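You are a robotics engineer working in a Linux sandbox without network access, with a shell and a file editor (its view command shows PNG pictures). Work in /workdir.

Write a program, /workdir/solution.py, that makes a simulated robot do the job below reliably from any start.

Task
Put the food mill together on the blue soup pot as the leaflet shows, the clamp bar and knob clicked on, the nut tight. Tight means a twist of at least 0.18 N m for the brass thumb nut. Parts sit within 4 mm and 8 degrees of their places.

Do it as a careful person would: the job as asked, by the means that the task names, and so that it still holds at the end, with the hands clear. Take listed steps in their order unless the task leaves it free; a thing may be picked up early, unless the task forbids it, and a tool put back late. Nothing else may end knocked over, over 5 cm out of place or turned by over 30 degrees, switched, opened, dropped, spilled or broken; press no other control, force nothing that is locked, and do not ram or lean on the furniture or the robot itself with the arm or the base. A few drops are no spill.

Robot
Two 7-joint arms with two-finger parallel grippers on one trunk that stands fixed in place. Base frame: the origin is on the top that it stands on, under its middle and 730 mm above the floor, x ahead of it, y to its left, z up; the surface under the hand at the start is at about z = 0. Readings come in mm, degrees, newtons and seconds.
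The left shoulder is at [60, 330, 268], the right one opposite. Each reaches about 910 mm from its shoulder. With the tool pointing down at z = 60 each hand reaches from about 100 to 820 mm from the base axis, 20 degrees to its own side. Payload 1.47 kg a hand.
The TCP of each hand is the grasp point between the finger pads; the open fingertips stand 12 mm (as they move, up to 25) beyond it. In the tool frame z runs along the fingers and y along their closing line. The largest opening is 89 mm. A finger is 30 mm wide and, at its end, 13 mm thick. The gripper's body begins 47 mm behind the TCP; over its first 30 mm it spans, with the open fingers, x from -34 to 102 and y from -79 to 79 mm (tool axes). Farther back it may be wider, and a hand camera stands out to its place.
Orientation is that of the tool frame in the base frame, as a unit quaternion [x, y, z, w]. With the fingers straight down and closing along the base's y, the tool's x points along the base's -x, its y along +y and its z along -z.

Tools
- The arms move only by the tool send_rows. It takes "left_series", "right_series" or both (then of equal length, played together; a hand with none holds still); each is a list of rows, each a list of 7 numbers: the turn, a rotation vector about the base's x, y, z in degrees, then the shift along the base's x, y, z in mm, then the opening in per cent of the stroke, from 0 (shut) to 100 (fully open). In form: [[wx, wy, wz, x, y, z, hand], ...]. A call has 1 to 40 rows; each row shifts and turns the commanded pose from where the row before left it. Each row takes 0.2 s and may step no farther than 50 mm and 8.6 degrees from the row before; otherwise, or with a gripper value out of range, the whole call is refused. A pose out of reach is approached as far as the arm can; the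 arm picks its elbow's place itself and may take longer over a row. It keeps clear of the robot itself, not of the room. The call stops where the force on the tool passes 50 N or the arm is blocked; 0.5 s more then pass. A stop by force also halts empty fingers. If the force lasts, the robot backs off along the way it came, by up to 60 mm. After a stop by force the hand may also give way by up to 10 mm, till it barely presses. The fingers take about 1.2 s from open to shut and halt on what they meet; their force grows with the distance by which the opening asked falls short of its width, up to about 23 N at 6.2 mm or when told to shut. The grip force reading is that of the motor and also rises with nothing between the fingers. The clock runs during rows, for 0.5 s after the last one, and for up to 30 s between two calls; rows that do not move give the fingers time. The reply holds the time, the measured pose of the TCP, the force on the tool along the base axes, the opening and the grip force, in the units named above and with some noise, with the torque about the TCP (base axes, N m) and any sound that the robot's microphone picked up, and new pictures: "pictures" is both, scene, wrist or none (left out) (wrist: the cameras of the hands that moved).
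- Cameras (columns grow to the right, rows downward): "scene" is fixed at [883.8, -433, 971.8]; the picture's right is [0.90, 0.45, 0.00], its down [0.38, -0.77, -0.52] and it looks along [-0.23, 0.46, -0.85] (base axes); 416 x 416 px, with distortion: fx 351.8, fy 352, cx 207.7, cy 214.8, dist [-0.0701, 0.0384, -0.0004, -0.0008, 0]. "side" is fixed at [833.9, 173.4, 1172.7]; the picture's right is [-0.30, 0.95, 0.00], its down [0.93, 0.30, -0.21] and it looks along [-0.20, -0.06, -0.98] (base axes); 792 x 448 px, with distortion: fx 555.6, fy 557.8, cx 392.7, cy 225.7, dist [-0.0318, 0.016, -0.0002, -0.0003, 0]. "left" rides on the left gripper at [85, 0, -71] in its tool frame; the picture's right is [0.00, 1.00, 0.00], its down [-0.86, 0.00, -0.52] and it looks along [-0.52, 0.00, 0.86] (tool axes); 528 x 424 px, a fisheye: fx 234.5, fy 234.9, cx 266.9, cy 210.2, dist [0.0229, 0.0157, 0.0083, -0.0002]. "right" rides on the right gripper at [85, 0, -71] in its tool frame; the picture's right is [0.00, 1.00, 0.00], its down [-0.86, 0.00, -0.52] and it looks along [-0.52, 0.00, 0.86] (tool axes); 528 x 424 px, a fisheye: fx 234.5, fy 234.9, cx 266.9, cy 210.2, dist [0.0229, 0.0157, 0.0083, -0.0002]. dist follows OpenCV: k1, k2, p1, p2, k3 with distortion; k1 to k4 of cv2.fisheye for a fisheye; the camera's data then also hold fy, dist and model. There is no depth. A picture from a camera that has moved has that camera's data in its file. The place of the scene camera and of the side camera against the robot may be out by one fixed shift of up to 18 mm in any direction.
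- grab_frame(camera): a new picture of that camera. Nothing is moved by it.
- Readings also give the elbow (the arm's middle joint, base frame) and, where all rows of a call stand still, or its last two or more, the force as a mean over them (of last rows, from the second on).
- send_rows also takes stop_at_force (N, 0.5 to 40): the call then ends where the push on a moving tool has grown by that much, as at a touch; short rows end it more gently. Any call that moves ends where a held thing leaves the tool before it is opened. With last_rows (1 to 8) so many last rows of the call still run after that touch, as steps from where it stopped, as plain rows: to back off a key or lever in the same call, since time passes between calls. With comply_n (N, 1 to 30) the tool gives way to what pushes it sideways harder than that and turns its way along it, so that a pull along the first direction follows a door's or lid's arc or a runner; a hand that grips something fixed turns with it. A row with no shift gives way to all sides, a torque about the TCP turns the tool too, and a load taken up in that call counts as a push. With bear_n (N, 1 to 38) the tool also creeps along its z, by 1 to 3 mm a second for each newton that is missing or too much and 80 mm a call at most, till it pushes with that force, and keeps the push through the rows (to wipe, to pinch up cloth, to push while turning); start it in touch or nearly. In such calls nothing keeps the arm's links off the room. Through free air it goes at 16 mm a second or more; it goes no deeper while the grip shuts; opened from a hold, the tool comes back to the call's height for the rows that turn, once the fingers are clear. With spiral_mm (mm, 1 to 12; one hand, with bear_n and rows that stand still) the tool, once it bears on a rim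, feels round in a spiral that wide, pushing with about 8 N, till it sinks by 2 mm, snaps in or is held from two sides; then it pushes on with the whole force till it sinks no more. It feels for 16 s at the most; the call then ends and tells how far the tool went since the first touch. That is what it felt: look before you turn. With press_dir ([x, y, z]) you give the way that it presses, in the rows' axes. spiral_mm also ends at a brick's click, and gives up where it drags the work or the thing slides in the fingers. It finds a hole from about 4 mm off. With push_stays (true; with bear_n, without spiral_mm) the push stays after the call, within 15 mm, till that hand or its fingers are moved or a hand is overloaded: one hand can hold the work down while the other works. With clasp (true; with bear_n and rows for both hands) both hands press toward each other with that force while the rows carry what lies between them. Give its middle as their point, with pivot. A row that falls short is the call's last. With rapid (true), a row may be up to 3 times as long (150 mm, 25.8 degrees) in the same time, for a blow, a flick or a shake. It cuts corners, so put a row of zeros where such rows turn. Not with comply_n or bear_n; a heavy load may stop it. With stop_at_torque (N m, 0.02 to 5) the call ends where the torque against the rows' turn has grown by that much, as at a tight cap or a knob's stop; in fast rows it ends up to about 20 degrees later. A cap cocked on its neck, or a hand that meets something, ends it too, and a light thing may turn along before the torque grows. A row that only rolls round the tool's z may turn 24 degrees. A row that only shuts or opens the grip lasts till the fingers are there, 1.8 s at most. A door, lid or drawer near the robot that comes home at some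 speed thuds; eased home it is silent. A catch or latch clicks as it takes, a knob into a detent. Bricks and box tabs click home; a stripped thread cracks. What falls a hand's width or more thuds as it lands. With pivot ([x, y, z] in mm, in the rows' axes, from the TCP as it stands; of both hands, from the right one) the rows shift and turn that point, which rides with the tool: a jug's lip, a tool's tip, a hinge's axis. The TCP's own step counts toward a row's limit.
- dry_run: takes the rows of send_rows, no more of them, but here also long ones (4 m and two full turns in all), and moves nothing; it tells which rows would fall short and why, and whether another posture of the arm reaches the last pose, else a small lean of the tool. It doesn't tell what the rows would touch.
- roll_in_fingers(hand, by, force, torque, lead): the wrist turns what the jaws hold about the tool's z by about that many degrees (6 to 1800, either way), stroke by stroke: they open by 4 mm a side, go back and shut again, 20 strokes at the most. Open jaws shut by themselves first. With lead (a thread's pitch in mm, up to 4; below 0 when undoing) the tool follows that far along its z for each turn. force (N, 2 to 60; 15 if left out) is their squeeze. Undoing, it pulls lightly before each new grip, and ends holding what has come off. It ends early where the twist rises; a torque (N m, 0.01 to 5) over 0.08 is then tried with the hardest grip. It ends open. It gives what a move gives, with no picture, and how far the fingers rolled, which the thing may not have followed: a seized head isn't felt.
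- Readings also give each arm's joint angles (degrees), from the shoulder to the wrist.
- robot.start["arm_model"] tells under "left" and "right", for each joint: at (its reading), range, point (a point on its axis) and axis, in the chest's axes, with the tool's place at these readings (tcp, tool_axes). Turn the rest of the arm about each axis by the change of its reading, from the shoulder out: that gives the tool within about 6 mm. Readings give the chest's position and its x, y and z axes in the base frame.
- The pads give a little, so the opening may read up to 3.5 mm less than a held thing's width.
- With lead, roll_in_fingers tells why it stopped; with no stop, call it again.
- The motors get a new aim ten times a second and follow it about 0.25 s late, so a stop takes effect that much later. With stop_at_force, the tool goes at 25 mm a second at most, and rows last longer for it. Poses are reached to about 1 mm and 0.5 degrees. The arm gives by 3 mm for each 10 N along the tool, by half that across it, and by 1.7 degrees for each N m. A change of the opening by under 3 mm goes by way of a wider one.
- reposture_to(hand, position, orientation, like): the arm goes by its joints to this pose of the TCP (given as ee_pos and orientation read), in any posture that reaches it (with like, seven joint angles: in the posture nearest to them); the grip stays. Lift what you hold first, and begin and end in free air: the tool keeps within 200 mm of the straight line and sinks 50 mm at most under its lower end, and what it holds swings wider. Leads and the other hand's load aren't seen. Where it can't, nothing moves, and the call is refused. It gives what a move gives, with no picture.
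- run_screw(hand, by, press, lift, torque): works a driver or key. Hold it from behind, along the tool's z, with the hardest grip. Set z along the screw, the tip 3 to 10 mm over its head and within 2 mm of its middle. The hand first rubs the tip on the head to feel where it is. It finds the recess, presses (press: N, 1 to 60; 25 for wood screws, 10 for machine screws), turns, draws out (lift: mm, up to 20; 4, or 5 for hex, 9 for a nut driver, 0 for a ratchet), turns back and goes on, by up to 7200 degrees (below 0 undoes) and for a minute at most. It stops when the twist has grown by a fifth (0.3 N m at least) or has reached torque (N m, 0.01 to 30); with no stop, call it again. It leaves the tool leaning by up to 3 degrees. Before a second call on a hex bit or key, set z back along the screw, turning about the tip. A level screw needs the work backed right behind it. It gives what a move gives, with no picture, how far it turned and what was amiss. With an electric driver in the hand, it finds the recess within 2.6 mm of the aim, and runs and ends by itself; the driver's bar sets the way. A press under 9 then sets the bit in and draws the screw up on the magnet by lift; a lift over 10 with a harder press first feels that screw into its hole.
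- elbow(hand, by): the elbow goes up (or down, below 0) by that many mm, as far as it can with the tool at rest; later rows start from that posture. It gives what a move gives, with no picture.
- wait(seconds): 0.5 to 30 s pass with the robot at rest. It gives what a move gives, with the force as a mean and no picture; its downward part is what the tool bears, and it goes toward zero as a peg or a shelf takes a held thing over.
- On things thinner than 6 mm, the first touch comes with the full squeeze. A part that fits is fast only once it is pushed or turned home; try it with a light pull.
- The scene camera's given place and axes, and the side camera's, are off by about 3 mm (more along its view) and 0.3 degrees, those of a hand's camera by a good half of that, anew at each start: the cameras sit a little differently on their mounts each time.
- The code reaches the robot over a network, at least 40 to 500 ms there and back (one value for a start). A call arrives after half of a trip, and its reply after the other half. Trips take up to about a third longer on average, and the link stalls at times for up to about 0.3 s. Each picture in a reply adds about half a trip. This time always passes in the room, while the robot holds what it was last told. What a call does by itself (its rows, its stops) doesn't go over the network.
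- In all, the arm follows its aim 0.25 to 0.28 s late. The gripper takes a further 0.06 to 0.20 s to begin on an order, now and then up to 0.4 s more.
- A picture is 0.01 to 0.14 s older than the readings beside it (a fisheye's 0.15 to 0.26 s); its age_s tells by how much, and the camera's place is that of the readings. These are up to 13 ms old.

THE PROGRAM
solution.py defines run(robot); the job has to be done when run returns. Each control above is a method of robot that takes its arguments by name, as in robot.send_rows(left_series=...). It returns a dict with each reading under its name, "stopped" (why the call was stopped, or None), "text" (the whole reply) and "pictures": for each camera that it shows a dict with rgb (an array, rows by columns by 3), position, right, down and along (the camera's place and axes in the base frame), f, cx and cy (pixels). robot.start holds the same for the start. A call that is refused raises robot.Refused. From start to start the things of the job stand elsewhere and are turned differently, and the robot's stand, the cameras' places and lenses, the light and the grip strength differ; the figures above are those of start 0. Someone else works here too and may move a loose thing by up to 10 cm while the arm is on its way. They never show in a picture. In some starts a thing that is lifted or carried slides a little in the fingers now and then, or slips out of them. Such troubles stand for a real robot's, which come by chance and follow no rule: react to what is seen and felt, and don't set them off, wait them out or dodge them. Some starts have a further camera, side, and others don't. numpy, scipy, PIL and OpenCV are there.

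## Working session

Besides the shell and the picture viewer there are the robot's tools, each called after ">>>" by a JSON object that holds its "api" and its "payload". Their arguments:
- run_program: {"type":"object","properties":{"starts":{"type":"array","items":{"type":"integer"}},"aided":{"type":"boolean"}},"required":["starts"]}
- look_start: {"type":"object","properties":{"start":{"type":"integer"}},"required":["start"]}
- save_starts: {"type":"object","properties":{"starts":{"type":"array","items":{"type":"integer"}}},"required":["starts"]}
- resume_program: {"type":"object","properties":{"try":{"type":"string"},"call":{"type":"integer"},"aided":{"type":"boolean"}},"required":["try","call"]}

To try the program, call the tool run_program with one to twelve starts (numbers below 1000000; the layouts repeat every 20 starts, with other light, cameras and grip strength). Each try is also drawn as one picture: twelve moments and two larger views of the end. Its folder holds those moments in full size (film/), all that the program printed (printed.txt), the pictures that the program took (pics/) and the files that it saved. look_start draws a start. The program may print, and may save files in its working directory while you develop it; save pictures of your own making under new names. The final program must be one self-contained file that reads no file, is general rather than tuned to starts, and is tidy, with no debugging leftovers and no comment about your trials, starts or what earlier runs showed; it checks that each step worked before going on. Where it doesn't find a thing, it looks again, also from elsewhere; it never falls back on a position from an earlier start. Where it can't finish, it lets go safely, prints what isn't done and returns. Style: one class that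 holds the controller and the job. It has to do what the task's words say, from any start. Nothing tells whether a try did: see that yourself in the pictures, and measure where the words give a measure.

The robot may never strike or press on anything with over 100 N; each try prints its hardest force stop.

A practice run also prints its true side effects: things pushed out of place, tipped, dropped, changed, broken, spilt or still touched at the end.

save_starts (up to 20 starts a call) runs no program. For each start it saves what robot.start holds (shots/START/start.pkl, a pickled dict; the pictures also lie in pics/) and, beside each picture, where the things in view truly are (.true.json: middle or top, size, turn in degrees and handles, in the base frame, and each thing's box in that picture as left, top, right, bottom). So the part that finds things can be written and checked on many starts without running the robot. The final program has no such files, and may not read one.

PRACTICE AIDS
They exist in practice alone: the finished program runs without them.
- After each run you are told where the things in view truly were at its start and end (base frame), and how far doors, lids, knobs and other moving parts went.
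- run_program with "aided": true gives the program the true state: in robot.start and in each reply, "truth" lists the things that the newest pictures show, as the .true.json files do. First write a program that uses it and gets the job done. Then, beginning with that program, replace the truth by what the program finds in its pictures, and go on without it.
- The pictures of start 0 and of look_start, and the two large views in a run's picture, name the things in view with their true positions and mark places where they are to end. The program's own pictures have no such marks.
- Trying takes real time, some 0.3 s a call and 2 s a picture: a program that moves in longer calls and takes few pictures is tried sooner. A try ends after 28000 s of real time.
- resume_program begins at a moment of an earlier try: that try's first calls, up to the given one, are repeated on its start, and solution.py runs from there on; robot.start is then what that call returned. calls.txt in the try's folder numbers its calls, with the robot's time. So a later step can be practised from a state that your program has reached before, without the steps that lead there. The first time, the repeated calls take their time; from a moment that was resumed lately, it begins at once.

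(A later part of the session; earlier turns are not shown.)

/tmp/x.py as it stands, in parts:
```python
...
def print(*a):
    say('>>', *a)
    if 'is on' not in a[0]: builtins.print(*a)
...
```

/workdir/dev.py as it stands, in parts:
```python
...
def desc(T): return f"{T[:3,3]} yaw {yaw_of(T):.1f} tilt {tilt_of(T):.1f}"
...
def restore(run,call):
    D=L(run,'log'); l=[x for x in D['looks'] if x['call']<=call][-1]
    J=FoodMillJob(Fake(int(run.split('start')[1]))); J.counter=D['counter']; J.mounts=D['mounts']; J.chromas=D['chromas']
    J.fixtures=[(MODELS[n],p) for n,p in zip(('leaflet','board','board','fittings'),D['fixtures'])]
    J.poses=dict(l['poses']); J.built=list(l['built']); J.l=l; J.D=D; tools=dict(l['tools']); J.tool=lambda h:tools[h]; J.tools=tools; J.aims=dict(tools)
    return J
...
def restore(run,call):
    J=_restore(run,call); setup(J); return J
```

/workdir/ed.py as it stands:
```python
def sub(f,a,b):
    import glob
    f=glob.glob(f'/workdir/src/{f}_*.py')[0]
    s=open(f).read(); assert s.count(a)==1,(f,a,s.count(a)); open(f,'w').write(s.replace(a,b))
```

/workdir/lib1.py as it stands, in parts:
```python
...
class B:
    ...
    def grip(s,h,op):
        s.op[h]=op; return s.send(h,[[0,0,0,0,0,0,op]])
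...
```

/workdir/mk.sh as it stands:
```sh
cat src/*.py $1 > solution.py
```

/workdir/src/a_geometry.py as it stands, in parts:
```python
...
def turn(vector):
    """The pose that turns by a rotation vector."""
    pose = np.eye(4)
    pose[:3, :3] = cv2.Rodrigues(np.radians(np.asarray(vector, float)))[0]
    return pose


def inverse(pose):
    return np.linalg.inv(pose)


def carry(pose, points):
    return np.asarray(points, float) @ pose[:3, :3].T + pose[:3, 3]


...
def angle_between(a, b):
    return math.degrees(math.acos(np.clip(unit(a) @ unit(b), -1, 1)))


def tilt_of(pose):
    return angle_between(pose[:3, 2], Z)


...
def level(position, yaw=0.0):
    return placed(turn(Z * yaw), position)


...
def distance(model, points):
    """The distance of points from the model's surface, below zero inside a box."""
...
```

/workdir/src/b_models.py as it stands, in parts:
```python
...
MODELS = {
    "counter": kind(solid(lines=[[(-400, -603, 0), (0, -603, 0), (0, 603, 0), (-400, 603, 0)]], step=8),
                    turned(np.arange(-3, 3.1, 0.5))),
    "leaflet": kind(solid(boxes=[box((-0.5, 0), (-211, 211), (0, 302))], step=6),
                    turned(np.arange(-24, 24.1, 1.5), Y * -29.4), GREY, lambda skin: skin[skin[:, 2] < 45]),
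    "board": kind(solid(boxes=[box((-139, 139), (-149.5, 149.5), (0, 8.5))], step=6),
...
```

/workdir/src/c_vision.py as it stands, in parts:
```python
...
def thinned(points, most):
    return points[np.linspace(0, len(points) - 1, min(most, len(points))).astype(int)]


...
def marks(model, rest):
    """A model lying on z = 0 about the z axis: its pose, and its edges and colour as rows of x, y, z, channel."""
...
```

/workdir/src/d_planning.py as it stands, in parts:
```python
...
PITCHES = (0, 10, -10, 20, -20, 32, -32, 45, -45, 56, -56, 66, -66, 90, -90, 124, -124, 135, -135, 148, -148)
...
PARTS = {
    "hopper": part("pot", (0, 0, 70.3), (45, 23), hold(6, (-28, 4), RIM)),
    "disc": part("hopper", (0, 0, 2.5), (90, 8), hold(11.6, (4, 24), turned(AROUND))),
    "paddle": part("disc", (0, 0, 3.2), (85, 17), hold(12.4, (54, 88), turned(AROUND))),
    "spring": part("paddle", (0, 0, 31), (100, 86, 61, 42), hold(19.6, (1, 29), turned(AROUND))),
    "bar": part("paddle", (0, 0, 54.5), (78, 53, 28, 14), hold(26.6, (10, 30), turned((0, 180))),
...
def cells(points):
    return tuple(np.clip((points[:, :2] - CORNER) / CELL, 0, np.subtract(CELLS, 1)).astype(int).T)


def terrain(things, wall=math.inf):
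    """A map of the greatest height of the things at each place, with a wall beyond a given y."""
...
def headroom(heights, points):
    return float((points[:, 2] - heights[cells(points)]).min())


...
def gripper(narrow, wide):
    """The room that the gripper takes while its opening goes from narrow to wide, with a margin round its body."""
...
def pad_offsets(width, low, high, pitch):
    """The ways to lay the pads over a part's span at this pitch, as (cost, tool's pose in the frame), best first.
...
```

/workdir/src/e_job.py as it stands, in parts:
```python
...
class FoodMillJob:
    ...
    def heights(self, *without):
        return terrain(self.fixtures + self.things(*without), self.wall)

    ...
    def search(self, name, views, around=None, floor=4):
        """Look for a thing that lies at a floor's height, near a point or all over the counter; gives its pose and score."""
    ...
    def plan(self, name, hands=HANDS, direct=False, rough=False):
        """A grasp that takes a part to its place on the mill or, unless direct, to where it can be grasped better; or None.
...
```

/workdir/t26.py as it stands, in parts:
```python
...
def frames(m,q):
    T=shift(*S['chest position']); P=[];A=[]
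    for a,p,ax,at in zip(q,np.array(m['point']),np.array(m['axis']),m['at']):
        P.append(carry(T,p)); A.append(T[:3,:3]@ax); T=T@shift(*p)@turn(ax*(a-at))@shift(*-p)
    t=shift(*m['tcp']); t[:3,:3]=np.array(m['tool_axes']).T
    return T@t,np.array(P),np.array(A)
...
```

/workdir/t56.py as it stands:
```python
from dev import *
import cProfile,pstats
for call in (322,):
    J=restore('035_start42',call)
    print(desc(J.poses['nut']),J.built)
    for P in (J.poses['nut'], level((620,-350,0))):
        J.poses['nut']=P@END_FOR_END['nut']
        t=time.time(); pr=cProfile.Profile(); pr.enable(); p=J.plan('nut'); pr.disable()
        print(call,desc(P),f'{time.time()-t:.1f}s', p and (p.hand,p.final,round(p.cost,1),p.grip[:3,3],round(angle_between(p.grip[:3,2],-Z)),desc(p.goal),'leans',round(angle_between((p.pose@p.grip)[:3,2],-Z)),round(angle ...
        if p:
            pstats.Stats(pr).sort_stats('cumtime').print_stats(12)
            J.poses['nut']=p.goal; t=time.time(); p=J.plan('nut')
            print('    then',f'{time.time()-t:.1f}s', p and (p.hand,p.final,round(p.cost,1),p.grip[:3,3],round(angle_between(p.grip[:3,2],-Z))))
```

```bash
cd /workdir; cat > t62.py <<'EOF'
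from dev import *
from multiprocessing import Pool
import re
def work(a):
    run,name,rest,seed=a
    rng=np.random.default_rng(seed)
    tr=open(f'runs/{run}/trace.txt').read()
    call=int(re.search(r'#(\d+) APPROACH '+name,tr)[1])
    J=restore(run,call); m=MODELS[name]
    at=carry(J.poses[name],m.middle); floor=terrain(J.fixtures[1:3])[cells(at[None])][0]
    J.poses[name]=level((*at[:2],floor),rng.uniform(0,360))@marks(m,turn(rest))[0]
    out=f'{run} {name} {rest} at {at[:2]}'
    for k in range(4):
        t=time.time(); p=J.plan(name)
        out+=f'\n     {time.time()-t:.0f}s '+('None' if not p else f"{p.hand} {p.final} {p.cost:.1f} w{p.width} p{angle_between(p.grip[:3,2],-Z):.0f} leans {angle_between((p.pose@p.grip)[:3,2],-Z):.0f} {angle_between((p.goal@p.grip)[:3,2],-Z):.0f} -> {desc(p.goal)}")
        if not p or p.final or tilt_of(p.goal)<70: break
        J.poses[name]=p.goal
    print(out,flush=True)
runs=['035_start45','035_start48','035_start50','035_start52','035_start58','036_start11']
jobs=[(r,n,rest,i) for i,r in enumerate(runs) for n,rest in (('nut',X*180),)]
with Pool(2) as P: P.map(work,jobs,1)
EOF
time python t62.py; cat > t63.py <<'EOF'
from dev import *
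import re
run='035_start45'; name='crank'
tr=open(f'runs/{run}/trace.txt').read()
call=int(re.search(r'#(\d+) APPROACH '+name,tr)[1])
J=restore(run,call); m=MODELS[name]
pose=level((520,-330,0),30)@marks(m,turn(Y*-168))[0]
J.poses[name]=pose
H=J.heights(name)
print(desc(pose), carry(pose,m.skin)[:,2].min(), carry(pose,m.skin)[:,2].max(), H[cells(pose[None,:3,3])])
skin=thinned(m.skin,400)
for spec in PARTS[name].holds:
  for fi,frame in enumerate(spec.frames[:2]):
    for pitch in PITCHES+(160,-160,180):
        offs=pad_offsets(spec.width,*spec.span,pitch)
        tool=pose@frame@offs[0][1]
        if tool[2,2]>-0.35: continue
        n1=n2=0
        for c,o in offs:
            g=frame@o
            a=headroom(H,carry(pose@g,gripper(spec.width+4,spec.width+9).skin))>1.2
            b=distance(gripper(spec.width+9,spec.width+9),carry(inverse(g),skin)).min()>=0.3
            n1+=a; n2+=a and b
        goal=turn(Y*65)@frame@offs[0][1]
        print(spec.width,fi,pitch,'lean',round(angle_between(tool[:3,2],-Z)),len(offs),n1,n2,'goal lean',round(angle_between(goal[:3,2],-Z)))
EOF
python t63.py
```

```text
035_start48 nut [180.   0.   0.] at [ 599.91 -361.93]
     52s None
035_start45 nut [180.   0.   0.] at [643.25 -33.72]
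     67s None
035_start50 nut [180.   0.   0.] at [ 428.71 -104.37]
     84s None
035_start52 nut [180.   0.   0.] at [ 474.43 -125.27]
     77s None
036_start11 nut [180.   0.   0.] at [ 691.25 -347.84]
     18s None
035_start58 nut [180.   0.   0.] at [ 605.2  -473.42]
     67s None
[ 548.34 -313.64   16.7 ] yaw 30.0 tilt 168.0 0.0 31.587506369770693 [8.5]
22 0 124 lean 44 29 0 0 goal lean 171
22 0 -124 lean 68 29 0 0 goal lean 59
22 0 135 lean 33 29 0 0 goal lean 160
22 0 -135 lean 57 29 0 0 goal lean 70
22 0 148 lean 20 30 0 0 goal lean 147
22 0 -148 lean 44 30 0 0 goal lean 83
22 0 160 lean 8 30 0 0 goal lean 135
22 0 -160 lean 32 30 0 0 goal lean 95
22 0 180 lean 12 30 0 0 goal lean 115
22 1 124 lean 68 29 0 0 goal lean 59
22 1 -124 lean 44 29 0 0 goal lean 171
22 1 135 lean 57 29 0 0 goal lean 70
22 1 -135 lean 33 29 0 0 goal lean 160
22 1 148 lean 44 30 0 0 goal lean 83
22 1 -148 lean 20 30 0 0 goal lean 147
22 1 160 lean 32 30 0 0 goal lean 95
22 1 -160 lean 8 30 0 0 goal lean 135
22 1 180 lean 12 30 0 0 goal lean 115
7.6 0 124 lean 44 52 0 0 goal lean 171
7.6 0 -124 lean 68 52 0 0 goal lean 59
7.6 0 135 lean 33 57 5 5 goal lean 160
7.6 0 -135 lean 57 57 2 2 goal lean 70
7.6 0 148 lean 20 58 9 0 goal lean 147
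7.6 0 -148 lean 44 58 3 0 goal lean 83
7.6 0 160 lean 8 60 19 19 goal lean 135
7.6 0 -160 lean 32 60 6 6 goal lean 95
7.6 0 180 lean 12 65 21 21 goal lean 115
7.6 1 124 lean 44 52 0 0 goal lean 164
7.6 1 -124 lean 68 52 0 0 goal lean 61
7.6 1 135 lean 34 57 4 0 goal lean 157
7.6 1 -135 lean 57 57 1 0 goal lean 71
7.6 1 148 lean 21 58 7 0 goal lean 145
7.6 1 -148 lean 44 58 2 0 goal lean 84
7.6 1 160 lean 9 60 16 0 goal lean 134
7.6 1 -160 lean 32 60 4 0 goal lean 96
7.6 1 180 lean 12 65 18 0 goal lean 115
real	3m23.676s
user	5m22.344s
sys	0m1.091s
```

```bash
cd /workdir; cat e27.py; cat src/c_vision.py | sed -n '/^def marks/,/^def [a-z]/p'
```

```text
from ed import sub
sub('b','X * 90, X * -90, Y * 165)','X * 90, X * -90, Y * -168)')
sub('d','''    "knob": part("crank", (62, 0, 5.3), (46, 29), hold(25.6, (6, 34), turned(AROUND))),
}
''','''    "knob": part("crank", (62, 0, 5.3), (46, 29), hold(25.6, (6, 34), turned(AROUND))),
}
HALFWAY_UP = {"bar": turned([0], X * 24, X * -24, Y * 60, Y * -60), "crank": turned([0], Y * 65),
              "nut": [turn(Y * 90) @ spin for spin in turned(AROUND[::3])]}
''')
import re
s=open('/workdir/src/e_job.py').read()
a=s.index('    def plan(self, name'); b=s.index('    def approach(self')
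s=s[:a]+'''    def plan(self, name, hands=HANDS, direct=False, rough=False):
        """A grasp that takes a part to its place on the mill or, unless direct, to where it can be grasped better; or None.

        That is upright if it can be, else halfway up (the bar and the crank tip over onto their feet from there),
        else as it lies now. A part whose turn hasn't come is only laid elsewhere. With rough, only the arms' reach counts.
        """
        due = list(PARTS).index(name) < len(self.built)
        pose, goals, rise = self.poses[name], self.goals(name) if due else [], PARTS[name].gates[0]
        move_to = functools.partial(self.best_move, name, pose, hands=hands, heights=self.heights(name) - 500 * rough)
        plan = move_to(goals, rise)
        final = plan.cost < math.inf
        if not final and not direct:
            places = self.resting_places(name)
            lying, *halfway = [shift(z=0.5) @ marks(MODELS[name], rest)[0] for rest in [squared(name, pose), *HALFWAY_UP.get(name, ())]]
            for rests in (UPRIGHT, [rest for rest in halfway if tilt_of(rest) < tilt_of(pose) - 45]):
                if plan.cost == math.inf:
                    plan = move_to([(rank, at @ rest) for rank, place in enumerate(places) for at in place for rest in rests], 40)
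            for place in places:
                turns = [at @ lying for at in place]
                if plan.cost == math.inf and move_to([(0, at) for at in turns], 40).cost < math.inf:
                    plan = move_to([(self.best_move(name, at, goals, rise).cost if due else 0, at) for at in turns], 40)
        plan.final = final
        return plan if plan.cost < math.inf else None

'''+s[b:]
open('/workdir/src/e_job.py','w').write(s)
def marks(model, rest):
    """A model lying on z = 0 about the z axis: its pose, and its edges and colour as rows of x, y, z, channel."""
    skin = carry(rest, model.skin)
    pose = shift(*-carry(rest, model.middle)[:2], -skin[:, 2].min()) @ rest
    points, tangents = visible_edges(model, carry(inverse(pose), (1, 1, 400)))
    tangents = tangents @ pose[:3, :3].T
    edges = np.c_[carry(pose, points), np.rint(np.arctan2(tangents[:, 1], tangents[:, 0]) * 6 / np.pi) % 6]
    groups = [thinned(edges[(np.abs(tangents[:, 2]) < 0.9) & (edges[:, 2] < 110)], 50)]
    if model.colour is not None:
        groups.append(np.insert(carry(pose, thinned(model.patch, 24)), 3, model.colour, axis=1))
    return pose, groups


def guesses(model, views, window, floor, others, count, free=lambda points: np.ones(len(points), bool)):
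```

```bash
cd /workdir; cat e25.py e26.py | head -120; timeout 300 python t56.py | grep -v '^$' | cut -c1-200 | grep -v 'src/\|ncalls\|Ordered\|reduced\|numpy\|function calls'
```

```text
from ed import sub
sub('d','''    """The ways to lay the pads over a part's span at this pitch, as (cost, tool's pose in the frame), best first."""
    tip = fingertip(width)
''','''    """The ways to lay the pads over a part's span at this pitch, as (cost, tool's pose in the frame), best first.

    Fingers that come from the side have to reach well past the axis, or a round part is squeezed out.
    """
    tip, margin = fingertip(width), 0.5 + 3.5 * math.sin(math.radians(pitch)) ** 2
''')
sub('d','''(z < tip - 0.5)''','''(z < tip - margin)''')
sub('d','''def grounded(model, pose):
    """The pose, raised where it has the model a little below the top of the counter or of a board."""
    sinks = BOARD[:, 2] - carry(pose, model.skin)[:, 2].min()
    return shift(z=max(0, *sinks * (sinks < 4))) @ pose
''','''def grounded(model, pose, boards):
    """The pose, raised where it has the model a little below the top of the counter or of a board."""
    sink = -headroom(cv2.erode(terrain(boards), np.ones((7, 7), np.uint8)), carry(pose, model.skin))
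    return shift(z=sink * (0 < sink < 7)) @ pose
''')
sub('e','''grounded(model, pose)''','''grounded(model, pose, self.fixtures[1:3])''')
sub('b','''BOARD = box((-139, 139), (-149.5, 149.5), (0, 8.5))
''','')
sub('b','''    "board": kind(solid(boxes=[BOARD], step=6), turned(range(0, 180, 2)), WOOD, lambda skin: skin[skin[:, 2] > 8]),''',
'''    "board": kind(solid(boxes=[box((-139, 139), (-149.5, 149.5), (0, 8.5))], step=6),
                  turned(range(0, 180, 2)), WOOD, lambda skin: skin[skin[:, 2] > 8]),''')
from ed import sub
sub('d','''    Fingers that come from the side have to reach well past the axis, or a round part is squeezed out.
    """
    tip, margin = fingertip(width), 0.5 + 3.5 * math.sin(math.radians(pitch)) ** 2
''','''    Fingers that come from the side should reach well past the axis, or a round part may be squeezed out.
    """
    tip, margin = fingertip(width), 0.5 + 4.5 * math.sin(math.radians(pitch)) ** 2
''')
sub('d','''        contact = 0.25 * np.sum((abs(x) < 14) & (z < tip - margin) & (z > tip - 40))
        if contact >= 7:
            options''','''        within = tip - z[(abs(x) < 14) & (z < tip - 0.5) & (z > tip - 40)]
        if 0.25 * len(within) >= 7:
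            contact = 0.25 * np.minimum(within / margin, 1).sum()
            options''')
[498.15 -76.29 180.23] yaw 105.0 tilt 4.1 ['pot', 'hopper', 'disc', 'paddle', 'spring', 'bar', 'crank']
322 [498.15 -76.29 180.23] yaw 105.0 tilt 4.1 11.6s ('right', False, np.float64(27.6), array([-11.1, -11.1,  -7.9]), 148, '[512.2  240.02  22.2 ] yaw -45.0 tilt 90.0', 'leans', 29, 58)
 1207/495    0.001    0.000   11.490    0.023 {built-in method builtins.min}
    then 1.9s ('left', np.True_, np.float64(19.1), array([-16.36,   0.  ,  20.56]), 66)
322 [ 620. -350.    0.] yaw 0.0 tilt 0.0 25.1s None
```

```bash
cd /workdir; cp -r src old/src_038; sh mk.sh debug.py; tail -5 solution.py; python -c "import solution" && echo ok
```

```text
def tn(s, hand, grasp, by):
    say('NUT before', rel()); return _tn(s, hand, grasp, by)
FoodMillJob.turn_nut = tn
wrapm('screw_down', lambda s, r, plan: say('NUT done', r, rel()))
wrapm('true_up', lambda s, r: say('NUT end', rel()))
ok
```

>>> {"api": "run_program", "payload": {"starts": [60,61,62,63,64,65,66,67,68,69]}}

```text
start 60: the program ran to its end; ended at 1180 s after 526 calls; force stops 0; side effects: none; picture: runs/038_start60/film.png
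truly, at the start (base frame, mm): enamel soup pot middle [458.0, 177.0, 45.0], turned -172.0 degrees; mill hopper middle [485.0, -150.0, 44.0], turned -90.0 degrees; sieve disc middle [481.0, 386.0, 22.0], turned 71.0 degrees; mill paddle middle [370.0, 564.0, 62.0], turned 105.0 degrees; coil spring middle [626.0, -343.0, 15.0], turned 176.0 degrees; crank arm middle [641.0, 536.0, 28.0], turned -97.0 degrees; clamp bar middle [633.0, 271.0, 20.0], turned 109.0 degrees; brass thumb nut middle [690.0, 133.0, 8.0], turned -134.0 degrees; crank knob middle [601.0, -241.0, 28.0], turned 142.0 degrees; leaflet middle [221.0, 256.0, 133.0], turned 91.0 degrees; beech board middle [530.0, -140.0, 5.0], turned 90.0 degrees; beech board middle [522.0, 462.0, 15.0], turned 86.0 degrees
truly, at the end (base frame, mm): enamel soup pot middle [458.0, 178.0, 45.0], turned -172.0 degrees; mill hopper middle [498.0, 177.0, 105.0], turned -1.0 degrees; sieve disc middle [457.0, 178.0, 87.0], turned 63.0 degrees; mill paddle middle [458.0, 178.0, 133.0], turned -97.0 degrees; coil spring middle [458.0, 177.0, 124.0], turned 147.0 degrees; crank arm middle [457.0, 148.0, 180.0], turned -92.0 degrees; clamp bar middle [458.0, 178.0, 147.0], turned 179.0 degrees; brass thumb nut middle [458.0, 178.0, 187.0], turned 120.0 degrees; crank knob middle [456.0, 116.0, 189.0], turned 146.0 degrees; beech board middle [530.0, -140.0, 5.0], turned 90.0 degrees; beech board middle [522.0, 462.0, 15.0], turned 86.0 degrees
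The nut is tight.
The food mill is put together.

start 61: the program ran to its end; ended at 1038 s after 469 calls; force stops 0; side effects: none; picture: runs/038_start61/film.png
truly, at the start (base frame, mm): enamel soup pot middle [527.0, -1.0, 45.0], turned 68.0 degrees; mill hopper middle [483.0, -321.0, 44.0], turned -87.0 degrees; sieve disc middle [439.0, 201.0, 22.0], turned 88.0 degrees; mill paddle middle [422.0, 342.0, 66.0], turned 66.0 degrees; coil spring middle [676.0, -98.0, 15.0], turned -125.0 degrees; crank arm middle [627.0, 216.0, 24.0], turned -136.0 degrees; clamp bar middle [536.0, 330.0, 25.0], turned 88.0 degrees; brass thumb nut middle [679.0, -375.0, 14.0], turned -86.0 degrees; crank knob middle [697.0, -253.0, 13.0], turned 86.0 degrees; beech board middle [506.0, 274.0, 15.0], turned 88.0 degrees; leaflet middle [202.0, 28.0, 133.0], turned 94.0 degrees; beech board middle [528.0, -308.0, 5.0], turned 93.0 degrees
truly, at the end (base frame, mm): enamel soup pot middle [527.0, -1.0, 45.0], turned 68.0 degrees; mill hopper middle [488.0, -10.0, 105.0], turned -166.0 degrees; sieve disc middle [527.0, 0.0, 87.0], turned 96.0 degrees; mill paddle middle [528.0, 0.0, 133.0], turned 100.0 degrees; coil spring middle [528.0, 0.0, 124.0], turned -129.0 degrees; crank arm middle [519.0, 29.0, 180.0], turned 106.0 degrees; clamp bar middle [527.0, 0.0, 147.0], turned -166.0 degrees; brass thumb nut middle [528.0, 0.0, 187.0], turned 156.0 degrees; crank knob middle [511.0, 59.0, 189.0], turned 56.0 degrees; beech board middle [528.0, -308.0, 5.0], turned 93.0 degrees; beech board middle [506.0, 274.0, 15.0], turned 88.0 degrees
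The nut is tight.
The food mill is put together.

start 62: the program ran to its end; ended at 1114 s after 494 calls; force stops 0; side effects: none; picture: runs/038_start62/film.png
truly, at the start (base frame, mm): enamel soup pot middle [498.0, -75.0, 45.0], turned 96.0 degrees; mill hopper middle [469.0, -352.0, 44.0], turned -96.0 degrees; sieve disc middle [535.0, 110.0, 22.0], turned -156.0 degrees; mill paddle middle [410.0, 339.0, 66.0], turned 59.0 degrees; coil spring middle [647.0, -301.0, 24.0], turned -159.0 degrees; crank arm middle [679.0, 8.0, 15.0], turned -153.0 degrees; clamp bar middle [642.0, 345.0, 20.0], turned 3.0 degrees; brass thumb nut middle [651.0, -461.0, 14.0], turned -100.0 degrees; crank knob middle [628.0, -91.0, 19.0], turned -161.0 degrees; leaflet middle [204.0, -51.0, 133.0], turned 95.0 degrees; beech board middle [533.0, 253.0, 15.0], turned 91.0 degrees; beech board middle [515.0, -347.0, 5.0], turned 84.0 degrees
truly, at the end (base frame, mm): enamel soup pot middle [498.0, -75.0, 45.0], turned 96.0 degrees; mill hopper middle [458.0, -85.0, 105.0], turned -166.0 degrees; sieve disc middle [497.0, -75.0, 87.0], turned -155.0 degrees; mill paddle middle [498.0, -75.0, 133.0], turned 100.0 degrees; coil spring middle [497.0, -75.0, 124.0], turned -150.0 degrees; crank arm middle [489.0, -46.0, 180.0], turned 107.0 degrees; clamp bar middle [497.0, -75.0, 147.0], turned 14.0 degrees; brass thumb nut middle [498.0, -75.0, 187.0], turned 121.0 degrees; crank knob middle [480.0, -16.0, 189.0], turned -156.0 degrees; beech board middle [515.0, -347.0, 5.0], turned 84.0 degrees; beech board middle [533.0, 253.0, 15.0], turned 91.0 degrees
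The nut is tight.
The food mill is put together.

start 63: the program ran to its end; ended at 1095 s after 463 calls; force stops 0; side effects: none; picture: runs/038_start63/film.png
truly, at the start (base frame, mm): enamel soup pot middle [482.0, -32.0, 45.0], turned -12.0 degrees; mill hopper middle [367.0, -386.0, 44.0], turned -156.0 degrees; sieve disc middle [432.0, 251.0, 22.0], turned -163.0 degrees; mill paddle middle [351.0, 466.0, 59.0], turned -133.0 degrees; coil spring middle [596.0, 23.0, 15.0], turned -171.0 degrees; crank arm middle [590.0, 176.0, 24.0], turned -82.0 degrees; clamp bar middle [644.0, 325.0, 20.0], turned -73.0 degrees; brass thumb nut middle [491.0, -202.0, 17.0], turned -33.0 degrees; crank knob middle [636.0, -377.0, 19.0], turned 21.0 degrees; leaflet middle [222.0, 70.0, 133.0], turned 91.0 degrees; beech board middle [448.0, -323.0, 5.0], turned 90.0 degrees; beech board middle [480.0, 290.0, 15.0], turned 90.0 degrees
truly, at the end (base frame, mm): enamel soup pot middle [482.0, -32.0, 45.0], turned -12.0 degrees; mill hopper middle [441.0, -43.0, 105.0], turned -165.0 degrees; sieve disc middle [481.0, -33.0, 87.0], turned -159.0 degrees; mill paddle middle [482.0, -33.0, 133.0], turned 103.0 degrees; coil spring middle [481.0, -33.0, 124.0], turned -173.0 degrees; crank arm middle [472.0, -4.0, 180.0], turned 109.0 degrees; clamp bar middle [481.0, -32.0, 147.0], turned -165.0 degrees; brass thumb nut middle [482.0, -33.0, 187.0], turned -147.0 degrees; crank knob middle [462.0, 26.0, 189.0], turned 35.0 degrees; beech board middle [448.0, -323.0, 5.0], turned 90.0 degrees; beech board middle [480.0, 290.0, 15.0], turned 90.0 degrees
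The nut is tight.
The food mill is put together.

start 64: the program ran to its end; ended at 917 s after 428 calls; force stops 0; side effects: none; picture: runs/038_start64/film.png
truly, at the start (base frame, mm): enamel soup pot middle [515.0, -76.0, 45.0], turned -61.0 degrees; mill hopper middle [485.0, -373.0, 44.0], turned -95.0 degrees; sieve disc middle [433.0, 126.0, 22.0], turned 2.0 degrees; mill paddle middle [584.0, 222.0, 65.0], turned 2.0 degrees; coil spring middle [669.0, -162.0, 15.0], turned 29.0 degrees; crank arm middle [649.0, 79.0, 21.0], turned -96.0 degrees; clamp bar middle [694.0, 244.0, 20.0], turned -80.0 degrees; brass thumb nut middle [694.0, -108.0, 8.0], turned -127.0 degrees; crank knob middle [718.0, -289.0, 19.0], turned 114.0 degrees; beech board middle [531.0, -367.0, 5.0], turned 85.0 degrees; leaflet middle [205.0, 33.0, 133.0], turned 104.0 degrees; beech board middle [535.0, 257.0, 15.0], turned 89.0 degrees
truly, at the end (base frame, mm): enamel soup pot middle [515.0, -76.0, 45.0], turned -61.0 degrees; mill hopper middle [555.0, -67.0, 105.0], turned 14.0 degrees; sieve disc middle [516.0, -76.0, 87.0], turned -6.0 degrees; mill paddle middle [515.0, -76.0, 133.0], turned -78.0 degrees; coil spring middle [515.0, -75.0, 124.0], turned 30.0 degrees; crank arm middle [524.0, -105.0, 180.0], turned -73.0 degrees; clamp bar middle [516.0, -76.0, 147.0], turned -166.0 degrees; brass thumb nut middle [515.0, -76.0, 187.0], turned 139.0 degrees; crank knob middle [533.0, -135.0, 189.0], turned 131.0 degrees; beech board middle [531.0, -367.0, 5.0], turned 85.0 degrees; beech board middle [535.0, 257.0, 15.0], turned 89.0 degrees
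The nut is tight.
The food mill is put together.

start 65: the program ran to its end; ended at 1205 s after 405 calls; force stops 0; side effects: none; picture: runs/038_start65/film.png
truly, at the start (base frame, mm): enamel soup pot middle [441.0, 9.0, 45.0], turned 6.0 degrees; mill hopper middle [471.0, -402.0, 44.0], turned 21.0 degrees; sieve disc middle [444.0, 222.0, 22.0], turned 92.0 degrees; mill paddle middle [515.0, 397.0, 65.0], turned -59.0 degrees; coil spring middle [618.0, -207.0, 24.0], turned -149.0 degrees; crank arm middle [458.0, 124.0, 15.0], turned 179.0 degrees; clamp bar middle [685.0, 375.0, 16.0], turned -93.0 degrees; brass thumb nut middle [643.0, -33.0, 8.0], turned -127.0 degrees; crank knob middle [636.0, 58.0, 19.0], turned 110.0 degrees; beech board middle [505.0, 300.0, 15.0], turned 92.0 degrees; leaflet middle [211.0, 5.0, 133.0], turned 87.0 degrees; beech board middle [526.0, -326.0, 5.0], turned 81.0 degrees
truly, at the end (base frame, mm): enamel soup pot middle [441.0, 9.0, 45.0], turned 6.0 degrees; mill hopper middle [406.0, 27.0, 105.0], turned 150.0 degrees; sieve disc middle [441.0, 6.0, 87.0], turned 92.0 degrees; mill paddle middle [356.0, 61.0, 28.0], turned -30.0 degrees; coil spring middle [457.0, 34.0, 87.0], turned -82.0 degrees; crank arm middle [458.0, 124.0, 15.0], turned 179.0 degrees; clamp bar middle [685.0, 375.0, 16.0], turned -93.0 degrees; brass thumb nut middle [643.0, -33.0, 8.0], turned -127.0 degrees; crank knob middle [636.0, 58.0, 19.0], turned 110.0 degrees; beech board middle [526.0, -325.0, 5.0], turned 81.0 degrees; beech board middle [505.0, 300.0, 15.0], turned 92.0 degrees
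The paddle slipped out of the fingers.
Stopped: there is no way to grasp the spring. Not done: putting the spring on, putting the bar on, putting the crank on, putting the nut on, putting the knob on, tightening the nut, setting the mill true.

start 66: the program ran to its end; ended at 485 s after 252 calls; force stops 0; side effects: none; picture: runs/038_start66/film.png
truly, at the start (base frame, mm): enamel soup pot middle [669.0, -30.0, 45.0], turned -112.0 degrees; mill hopper middle [485.0, -350.0, 44.0], turned -90.0 degrees; sieve disc middle [467.0, 186.0, 22.0], turned 88.0 degrees; mill paddle middle [406.0, 387.0, 65.0], turned 76.0 degrees; coil spring middle [474.0, -140.0, 15.0], turned 61.0 degrees; crank arm middle [527.0, 37.0, 15.0], turned 75.0 degrees; clamp bar middle [579.0, 258.0, 25.0], turned 88.0 degrees; brass thumb nut middle [520.0, -41.0, 8.0], turned 50.0 degrees; crank knob middle [586.0, -164.0, 13.0], turned 14.0 degrees; leaflet middle [236.0, -44.0, 133.0], turned 81.0 degrees; beech board middle [534.0, 259.0, 15.0], turned 88.0 degrees; beech board middle [530.0, -340.0, 5.0], turned 90.0 degrees
truly, at the end (base frame, mm): enamel soup pot middle [669.0, -30.0, 45.0], turned -112.0 degrees; mill hopper middle [636.0, -51.0, 105.0], turned -151.0 degrees; sieve disc middle [671.0, -32.0, 87.0], turned 82.0 degrees; mill paddle middle [670.0, -31.0, 133.0], turned 119.0 degrees; coil spring middle [670.0, -32.0, 124.0], turned 23.0 degrees; crank arm middle [655.0, -4.0, 178.0], turned 119.0 degrees; clamp bar middle [672.0, -31.0, 147.0], turned 29.0 degrees; brass thumb nut middle [670.0, -31.0, 193.0], turned 29.0 degrees; crank knob middle [586.0, -164.0, 13.0], turned 14.0 degrees; beech board middle [530.0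, -340.0, 5.0], turned 90.0 degrees; beech board middle [534.0, 259.0, 15.0], turned 88.0 degrees
Stopped: the nut won't come tight. Not done: putting the knob on, tightening the nut, setting the mill true.

start 67: the program ran to its end; ended at 919 s after 420 calls; force stops 0; side effects: none; picture: runs/038_start67/film.png
truly, at the start (base frame, mm): enamel soup pot middle [447.0, 128.0, 45.0], turned -82.0 degrees; mill hopper middle [473.0, -233.0, 44.0], turned 176.0 degrees; sieve disc middle [564.0, 421.0, 22.0], turned -85.0 degrees; mill paddle middle [415.0, 518.0, 65.0], turned -2.0 degrees; coil spring middle [499.0, -12.0, 15.0], turned 10.0 degrees; crank arm middle [706.0, 505.0, 21.0], turned 120.0 degrees; clamp bar middle [621.0, 106.0, 16.0], turned 119.0 degrees; brass thumb nut middle [660.0, -98.0, 17.0], turned -142.0 degrees; crank knob middle [365.0, -92.0, 19.0], turned -143.0 degrees; beech board middle [551.0, -200.0, 5.0], turned 88.0 degrees; leaflet middle [205.0, 55.0, 133.0], turned 96.0 degrees; beech board middle [549.0, 420.0, 15.0], turned 88.0 degrees
truly, at the end (base frame, mm): enamel soup pot middle [447.0, 128.0, 45.0], turned -82.0 degrees; mill hopper middle [482.0, 149.0, 105.0], turned 30.0 degrees; sieve disc middle [447.0, 129.0, 87.0], turned -83.0 degrees; mill paddle middle [447.0, 130.0, 133.0], turned -64.0 degrees; coil spring middle [447.0, 131.0, 124.0], turned -4.0 degrees; crank arm middle [464.0, 104.0, 180.0], turned -58.0 degrees; clamp bar middle [447.0, 129.0, 147.0], turned -150.0 degrees; brass thumb nut middle [447.0, 130.0, 187.0], turned 101.0 degrees; crank knob middle [480.0, 77.0, 189.0], turned -145.0 degrees; beech board middle [551.0, -200.0, 5.0], turned 88.0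 degrees; beech board middle [549.0, 420.0, 15.0], turned 88.0 degrees
The nut is tight.
The food mill is put together.

start 68: the program ran to its end; ended at 1114 s after 466 calls; force stops 0; side effects: none; picture: runs/038_start68/film.png
truly, at the start (base frame, mm): enamel soup pot middle [456.0, 93.0, 45.0], turned -172.0 degrees; mill hopper middle [473.0, -284.0, 44.0], turned -89.0 degrees; sieve disc middle [439.0, 267.0, 22.0], turned 8.0 degrees; mill paddle middle [536.0, 484.0, 65.0], turned 82.0 degrees; coil spring middle [695.0, -180.0, 15.0], turned -27.0 degrees; crank arm middle [688.0, 383.0, 15.0], turned 89.0 degrees; clamp bar middle [700.0, 167.0, 16.0], turned 101.0 degrees; brass thumb nut middle [599.0, -361.0, 17.0], turned -142.0 degrees; crank knob middle [629.0, 55.0, 19.0], turned -110.0 degrees; leaflet middle [245.0, 148.0, 133.0], turned 89.0 degrees; beech board middle [520.0, 340.0, 15.0], turned 90.0 degrees; beech board middle [517.0, -273.0, 5.0], turned 91.0 degrees
truly, at the end (base frame, mm): enamel soup pot middle [458.0, 94.0, 45.0], turned -174.0 degrees; mill hopper middle [497.0, 102.0, 105.0], turned 13.0 degrees; sieve disc middle [457.0, 94.0, 87.0], turned 11.0 degrees; mill paddle middle [456.0, 94.0, 133.0], turned -79.0 degrees; coil spring middle [456.0, 94.0, 124.0], turned -22.0 degrees; crank arm middle [464.0, 64.0, 180.0], turned -74.0 degrees; clamp bar middle [457.0, 93.0, 147.0], turned -167.0 degrees; brass thumb nut middle [456.0, 94.0, 187.0], turned 102.0 degrees; crank knob middle [473.0, 34.0, 189.0], turned -110.0 degrees; beech board middle [517.0, -273.0, 5.0], turned 91.0 degrees; beech board middle [521.0, 340.0, 15.0], turned 90.0 degrees
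The nut is tight.
The food mill is put together.

start 69: the program ran to its end; ended at 1060 s after 485 calls; force stops 0; side effects: none; picture: runs/038_start69/film.png
truly, at the start (base frame, mm): enamel soup pot middle [592.0, 24.0, 45.0], turned 85.0 degrees; mill hopper middle [479.0, -233.0, 44.0], turned -85.0 degrees; sieve disc middle [521.0, 260.0, 22.0], turned 120.0 degrees; mill paddle middle [348.0, 402.0, 58.0], turned 16.0 degrees; coil spring middle [654.0, -326.0, 24.0], turned 133.0 degrees; crank arm middle [715.0, 309.0, 15.0], turned 76.0 degrees; clamp bar middle [525.0, 470.0, 25.0], turned 131.0 degrees; brass thumb nut middle [561.0, -408.0, 15.0], turned 164.0 degrees; crank knob middle [431.0, -22.0, 19.0], turned -90.0 degrees; leaflet middle [218.0, 64.0, 133.0], turned 83.0 degrees; beech board middle [522.0, -256.0, 5.0], turned 97.0 degrees; beech board middle [518.0, 395.0, 15.0], turned 88.0 degrees
truly, at the end (base frame, mm): enamel soup pot middle [592.0, 24.0, 45.0], turned 85.0 degrees; mill hopper middle [631.0, 12.0, 105.0], turned -17.0 degrees; sieve disc middle [592.0, 25.0, 87.0], turned 128.0 degrees; mill paddle middle [591.0, 25.0, 133.0], turned -108.0 degrees; coil spring middle [591.0, 25.0, 124.0], turned 142.0 degrees; crank arm middle [585.0, -5.0, 180.0], turned -102.0 degrees; clamp bar middle [592.0, 24.0, 147.0], turned -17.0 degrees; brass thumb nut middle [591.0, 25.0, 187.0], turned 38.0 degrees; crank knob middle [579.0, -36.0, 189.0], turned -78.0 degrees; beech board middle [518.0, 395.0, 15.0], turned 88.0 degrees; beech board middle [522.0, -256.0, 5.0], turned 97.0 degrees
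The nut is tight.
The food mill is put together.
```

```bash
cd /workdir; cut -c1-220 runs/038_start65/trace.txt | grep -v steer | head -120
```

```text
21s #13 survey (0,)
65s #21 search hopper 0.58  [ 432.5 -416.8    9. ] y21.6 t0.0 
65s #21 APPROACH hopper right final=True cost 18.2 w6 gap 22 grip [51.8 61.7 60.5] pitch 18 goalyaw 150 j [ 21   3 -13 132 -19  55  39]
93s #28   grip True moved(tool) [-0.3 -5.4  3.4] [3.1 0.1 0.1] [0.29, 0.47, 0.19, 0.47] gap 5.3 
93s #28 pick_up True gap 5.3
108s #35   grip True moved(tool) [-0.  -1.1  0.1] [ 0.5 -0.   0.3] [0.49, 0.5, 0.3, 0.31] gap 5.3 
108s #35   track True [0.81] [ 0.7  0.1 -0.2] 
116s #39     guarded False left [-0.6 -0.4  1.8] F [-1.1, -0.3, -1.5] part [440.7   9.1  68.2] y150.0 t0.2
116s #39 lower True [440.7   9.1  68.2] y150.0 t0.2 aim [441.4   9.2  70.3] y150.0 t0.0
126s #45 SITS hopper True [0.57, 0.57] [441.1   9.5  70.7] y149.8 t0.6 off [-0.3  0.3  0.4] 
126s #45 >> The hopper is on.
146s #56 search disc 0.81  [443.5 222.4   7.7] y0.0 t0.0 
146s #56 APPROACH disc left final=True cost 5.6 w11.6 gap 27.6 grip [-0. -0. 29.] pitch 0 goalyaw 75 j [ 24  -1  -8 142   0  39 -72]
161s #63   grip True moved(tool) [-0.1 -0.2  0.5] [-0.1  0.2  0.1] [0.69, 0.69, 0.68, 0.68] gap 12.1 
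161s #63 pick_up True gap 12.1
171s #68   grip True moved(tool) [-0.2 -0.1  0.2] [-0.  -0.1  0. ] [0.63, 0.63, 0.63, 0.63] gap 12.1 
171s #68   track True [0.52] [0. 0. 0.] 
171s #68   measure hopper True [0.54] [439.7   9.9  70.3] y149.8 t0.3 
180s #72     guarded False left [ 0.8 -0.5  3.9] F [-0.6, 0.9, 1.8] part [440.5   9.4  72.7] y74.8 t0.3
180s #72 lower True [440.5   9.4  72.7] y74.8 t0.3 aim [439.7   9.9  72.8] y75.0 t0.3
190s #78   track True [0.42] [0. 0. 0.] 
190s #78 SITS disc True [0.52, 0.51] [440.5   9.6  73.8] y75.0 t2.4 off [ 0.5 -0.1  1. ] 
190s #78 >> The disc is on.
202s #84 search paddle 0.68  [515.  397.7   7.4] y-59.5 t0.0 
202s #84 APPROACH paddle left final=True cost 3.8 w12.4 gap 28.4 grip [ 0.  -0.  77.5] pitch 0 goalyaw 60 j [  13    5  -22  127    2   49 -100]
216s #91   grip True moved(tool) [ 0.  -0.1 -0.5] [0.  0.1 0.2] [0.7, 0.69, 0.7, 0.68] gap 12.8 
216s #91 pick_up True gap 12.8
225s #95    ! stopped in row 1 (left hand): the held thing left the tool; the commanded pose is now the measured one
225s #95 >> The paddle slipped out of the fingers.
229s #97 set down
256s #111 survey (0,)
256s #111   track True [0.56] [0. 0. 0.] 
256s #111 search paddle 0.19  [126.2 341.2  49.3] y41.3 t112.8 
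256s #111 search bar 0.73  [686.  375.4  -3.2] y87.7 t0.0 
256s #111 search knob 0.53  [638.9  58.5   0.5] y0.1 t7.0 
256s #111 search nut 0.62  [643.7 -34.1   1.8] y0.6 t12.3 
256s #111 search crank 0.48  [489.1 123.4  -1. ] y179.9 t0.0 
256s #111 search spring 0.57  [ 619.1 -207.4    7.5] y-31.5 t0.0 
306s #126   track True [0.54] [0. 0. 0.] 
306s #126 search paddle 0.26  [315.8 -93.1  54.4] y177.2 t116.4 
306s #126 search paddle 0.42 76 [439.7   9.8  74.8] y56.4 t0.0 
306s #126 search paddle 0.42 92 [439.7   9.8  74.8] y56.4 t0.0 
306s #126 search paddle 0.42 144 [439.7   9.8  74.8] y56.4 t0.0 
351s #141   track True [0.53] [0. 0. 0.] 
351s #141 SITS paddle True [0.42, 0.42] [439.8   9.3  74.4] y56.5 t0.5 off [-1.2  2.5 -1.5] 
351s #141 >> The paddle is on.
378s #153 search spring 0.50  [ 618.8 -206.7    7.5] y-67.4 t0.0 
378s #153 APPROACH spring right final=True cost 5.8 w19.6 gap 35.6 grip [-0.   0.  27.6] pitch 0 goalyaw -75 j [ 27  29 -17 102  10  50 -79]
394s #160   grip True moved(tool) [-0.  -0.2  0.4] [-0.1 -0.   0.2] [0.5, 0.49, 0.44, 0.36] gap 20.0 
394s #160 pick_up True gap 20.0
404s #165   grip True moved(tool) [-0.  -0.1  0. ] [-0.  -0.   0.1] [0.44, 0.36, 0.46, 0.37] gap 20.0 
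404s #165   track True [0.5] [0. 0. 0.] 
404s #165   blade 57.2 
404s #165   measure paddle True [0.35, 0.4, 0.37] [440.7   9.7  74.4] y57.2 t0.2 
420s #173 lower True [440.    8.8 115.3] y-74.9 t0.3 aim [440.6   9.6 119. ] y-75.0 t0.2
430s #179   track True [0.47] [0. 0. 0.] 
430s #179 SITS spring False [0.37, 0.39] [440.7   9.  114.9] y-74.9 t2.0 off [ 0.3 -1.   8. ] 
445s #183 search spring 0.43 107.628757930642 [450.2  47.  116.4] y176.6 t85.2 
465s #189 search spring 0.49 99.10088574994856 [399.9  -3.  106.9] y59.1 t87.0 
524s #207 survey (0,)
524s #207   track True [0.57] [0. 0. 0.] 
524s #207 search bar 0.72  [686.  375.6  -3.2] y87.7 t0.0 
524s #207 search knob 0.55  [639.5  58.6  -0.4] y0.0 t5.8 
524s #207 search nut 0.63  [644.1 -34.4   2.1] y0.2 t11.9 
524s #207 search crank 0.50  [489.4 123.8  -1.2] y-180.0 t0.0 
524s #207 search spring 0.45  [348.8 100.8  -1. ] y32.2 t0.0 
567s #222   track True [0.55] [0. 0. 0.] 
567s #222 search spring 0.36  [360.1  96.6  15.2] y165.4 t82.9 
567s #222 search spring 0.48 76 [436.2  32.6  82.1] y-178.1 t83.7 
567s #222 search spring 0.48 92 [417.4  30.  102. ] y14.5 t88.0 
567s #222 search spring 0.50 144 [417.3  30.9 102.9] y12.2 t87.9 
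606s #228 search spring 0.00 85.58070718381013 False 
606s #228 APPROACH spring None
627s #239 survey (0,)
627s #239   track True [0.56] [0. 0. 0.] 
627s #239 search bar 0.72  [686.5 375.5  -4.5] y87.7 t0.0 
627s #239 search knob 0.56  [639.8  59.1  -1.9] y0.1 t5.7 
627s #239 search nut 0.66  [644.1 -34.7   0.1] y0.2 t10.9 
627s #239 search crank 0.50  [489.2 124.   -0.4] y179.6 t0.0 
627s #239 search spring 0.44  [345.2 101.5  -1. ] y89.5 t0.0 
675s #257   track True [0.55] [0. 0. 0.] 
675s #257 search spring 0.34  [325.9 130.   21.8] y-155.4 t90.0 
675s #257 search spring 0.48 76 [413.9  39.8  82.4] y2.0 t85.9 
675s #257 search spring 0.50 92 [442.2  32.   96.9] y-178.0 t83.3 
675s #257 search spring 0.50 144 [442.1  32.   96.7] y-177.9 t82.9 
724s #268 search spring 0.42 79.54048126457681 [424.8  18.7  86.3] y89.2 t81.0 
775s #278 survey (0,)
775s #278   track True [0.57] [0. 0. 0.] 
775s #278 search bar 0.73  [685.5 375.7  -3. ] y87.6 t0.0 
775s #278 search knob 0.55  [640.4  58.5  -1. ] y-0.0 t7.2 
775s #278 search nut 0.62  [644.  -34.3   1.4] y0.4 t11.5 
775s #278 search crank 0.47  [489.1 123.9  -1. ] y179.8 t0.0 
775s #278 search spring 0.38  [345.2 101.6  -1. ] y77.5 t0.0 
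816s #293   track True [0.55] [0. 0. 0.] 
816s #293 search spring 0.34  [359.1  96.3  14.6] y164.9 t82.6 
816s #293 search spring 0.46 76 [437.   36.3  87.9] y-177.7 t84.6 
816s #293 search spring 0.50 92 [417.1  30.9 102.6] y12.3 t87.7 
816s #293 search spring 0.50 144 [417.2  31.  103.6] y12.2 t87.6 
855s #299 search spring 0.00 85.23407534234484 False 
855s #299 APPROACH spring None
879s #310 survey (0,)
879s #310   track True [0.57] [0. 0. 0.] 
879s #310 search bar 0.71  [686.6 375.9  -4.4] y87.7 t0.0 
879s #310 search knob 0.57  [640.   58.6  -1.1] y-0.0 t7.1 
879s #310 search nut 0.63  [641.9 -32.5   0.9] y0.2 t0.0 
879s #310 search crank 0.51  [489.3 123.9   0.2] y179.9 t0.0 
879s #310 search spring 0.45  [348.3 100.   -1. ] y31.4 t0.0 
923s #325   track True [0.55] [0. 0. 0.] 
923s #325 search spring 0.33  [345.2  98.3  -1. ] y110.1 t0.0 
923s #325 search spring 0.42 76 [406.5  38.6  84.5] y-120.0 t87.2 
923s #325 search spring 0.44 92 [410.8  15.9  99.2] y-71.2 t87.3 
923s #325 search spring 0.43 144 [448.3  -7.9 152.6] y68.7 t88.0 
960s #333 search spring 0.17  [358.4  96.8  16. ] y-179.2 t80.2 
960s #333 APPROACH spring None
982s #343 survey (0,)
982s #343   track True [0.56] [0. 0. 0.] 
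982s #343 search bar 0.71  [685.7 375.3  -3. ] y87.7 t0.0 
982s #343 search knob 0.56  [639.5  59.   -1.5] y0.1 t6.4 
982s #343 search nut 0.67  [643.8 -34.8   0.7] y0.3 t11.8 
982s #343 search crank 0.51  [488.7 123.9  -1.9] y179.6 t0.0 
```

```bash
cd /workdir; cut -c1-220 runs/038_start66/trace.txt | grep -v steer | tail -45
```

```text
332s #163   grip True moved(tool) [ 0.1  0.  -0.1] [-0.2  0.2  0.1] [0.77, 0.77, 0.49, 0.76] gap 26.4 
332s #163   track True [0.36] [0. 0. 0.] 
332s #163   blade 120.4 
332s #163   measure paddle True [0.58, 0.09, 0.06] [672.9 -32.   76.3] y120.4 t0.4 
337s #165     guarded True left [1.6 0.1 2.1] F [0.3, 0.3, -0.7] part [673.7 -31.9 185.6] y29.7 t0.3
347s #173     guarded False left [-1.  -0.4  5.3] F [0.5, 0.0, 0.0] part [670.6 -30.6 132. ] y29.5 t0.2
347s #173 lower True [670.6 -30.6 132. ] y29.5 t0.2 aim [671.5 -30.2 130.7] y29.6 t0.0
349s #174    ! heard: snap
349s #174     guarded False left [ 0.8  0.  12.7] F [0.5, 0.5, 0.9] part [671.4 -30.6 130.7] y29.5 t0.2
358s #180   track True [0.33] [0. 0. 0.] 
358s #180 SITS bar True [0.71, 0.71] [671.1 -30.  130. ] y29.5 t0.2 off [-0.4  1.6 -0.5] 
358s #180 >> The bar is on.
367s #185 search crank 0.61  [518.6   7.6  -0.5] y74.8 t0.0 
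367s #185 APPROACH crank left final=True cost 12.8 w7.6 gap 23.6 grip [62.  -0.  28.9] pitch 0 goalyaw 120 j [ 10  26  15 108   5  49 -68]
382s #192   grip True moved(tool) [ 0.8 -4.1  1.1] [ 0.6  0.6 -3. ] [0.22, 0.56, 0.22, 0.52] gap 7.6 
382s #192 pick_up True gap 7.6
391s #197   grip True moved(tool) [ 0.1  0.1 -0.1] [ 0.  -0.   0.5] [0.65, 0.65, 0.64, 0.65] gap 7.6 
391s #197   track True [0.59] [0. 0. 0.] 
391s #197   blade 119.8 
391s #197   measure paddle True [0.17, 0.17, 0.18] [670.7 -31.   76.3] y119.8 t0.3 
399s #203     guarded False left [-0.8 -0.6 15.7] F [-0.1, -0.1, -1.2] part [669.8 -31.9 175.7] y119.8 t0.5
402s #205     guarded False left [ 1.6 -1.   3.8] F [-0.4, 0.9, 0.4] part [672.7 -32.  163.8] y119.8 t0.5
402s #205 lower True [672.7 -32.  163.8] y119.8 t0.5 aim [670.5 -31.4 164. ] y119.8 t0.3
411s #211   track True [0.54] [0. 0. 0.] 
411s #211 SITS crank True [0.7, 0.7] [671.9 -32.1 164.4] y119.4 t3.5 off [0.3 0.4 0.3] 
411s #211 >> The crank is on.
437s #221 search nut 0.74  [520.8 -42.   -1.3] y-0.1 t4.5 
437s #221 APPROACH nut right final=True cost 12.3 w26.6 gap 42.6 grip [ 4.8  1.3 27.9] pitch 0 goalyaw 120 j [ 32  22   6 111 -16  48 -84]
453s #230   grip True moved(tool) [0.3 0.  1.9] [-0.2  1.9  0.2] [0.72, 0.72, 0.7, 0.67] gap 26.7 
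453s #230 pick_up True gap 26.7
461s #235   grip True moved(tool) [ 0.  -0.1 -0.5] [-0.1 -0.7  0.2] [0.73, 0.73, 0.7, 0.71] gap 26.7 
461s #235   track True [0.49] [0. 0. 0.] 
461s #235   blade 119.0 
461s #235   measure paddle True [0.7, 0.12, 0.09] [672.  -32.3  77.1] y119.0 t0.6 
466s #239     guarded False left [-1.1 -0.4  3.5] F [1.1, 0.0, 0.4] part [671.8 -33.2 184.5] y120.0 t0.8
466s #239 lower True [671.8 -33.2 184.5] y120.0 t0.8 aim [673.  -32.8 185. ] y120.0 t0.6
469s #241    ! right hand out of reach, approached as far as the arm can: row 5 (row 5: the arm is stretched; short by 7.0 mm and 0.0 degrees)
469s #241    ! the right upper arm leant on something, up to 18 N
470s #242    ! the right upper arm leant on something, up to 16 N
471s #243    ! the right upper arm leant on something, up to 13 N
478s #249   track True [0.49] [0. 0. 0.] 
478s #249 SITS nut True [0.73, 0.73] [671.1 -31.8 184.8] y120.0 t3.1 off [-1.6  1.  -0.2] 
478s #249 >> The nut is on.
478s #249 >> Stopped: the nut won't come tight. Not done: putting the knob on, tightening the nut, setting the mill true.
485s #252 END ['pot', 'hopper', 'disc', 'paddle', 'spring', 'bar', 'crank', 'nut'] cpu 184 elbow-wall 194 j1 1.8 steps 11
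```

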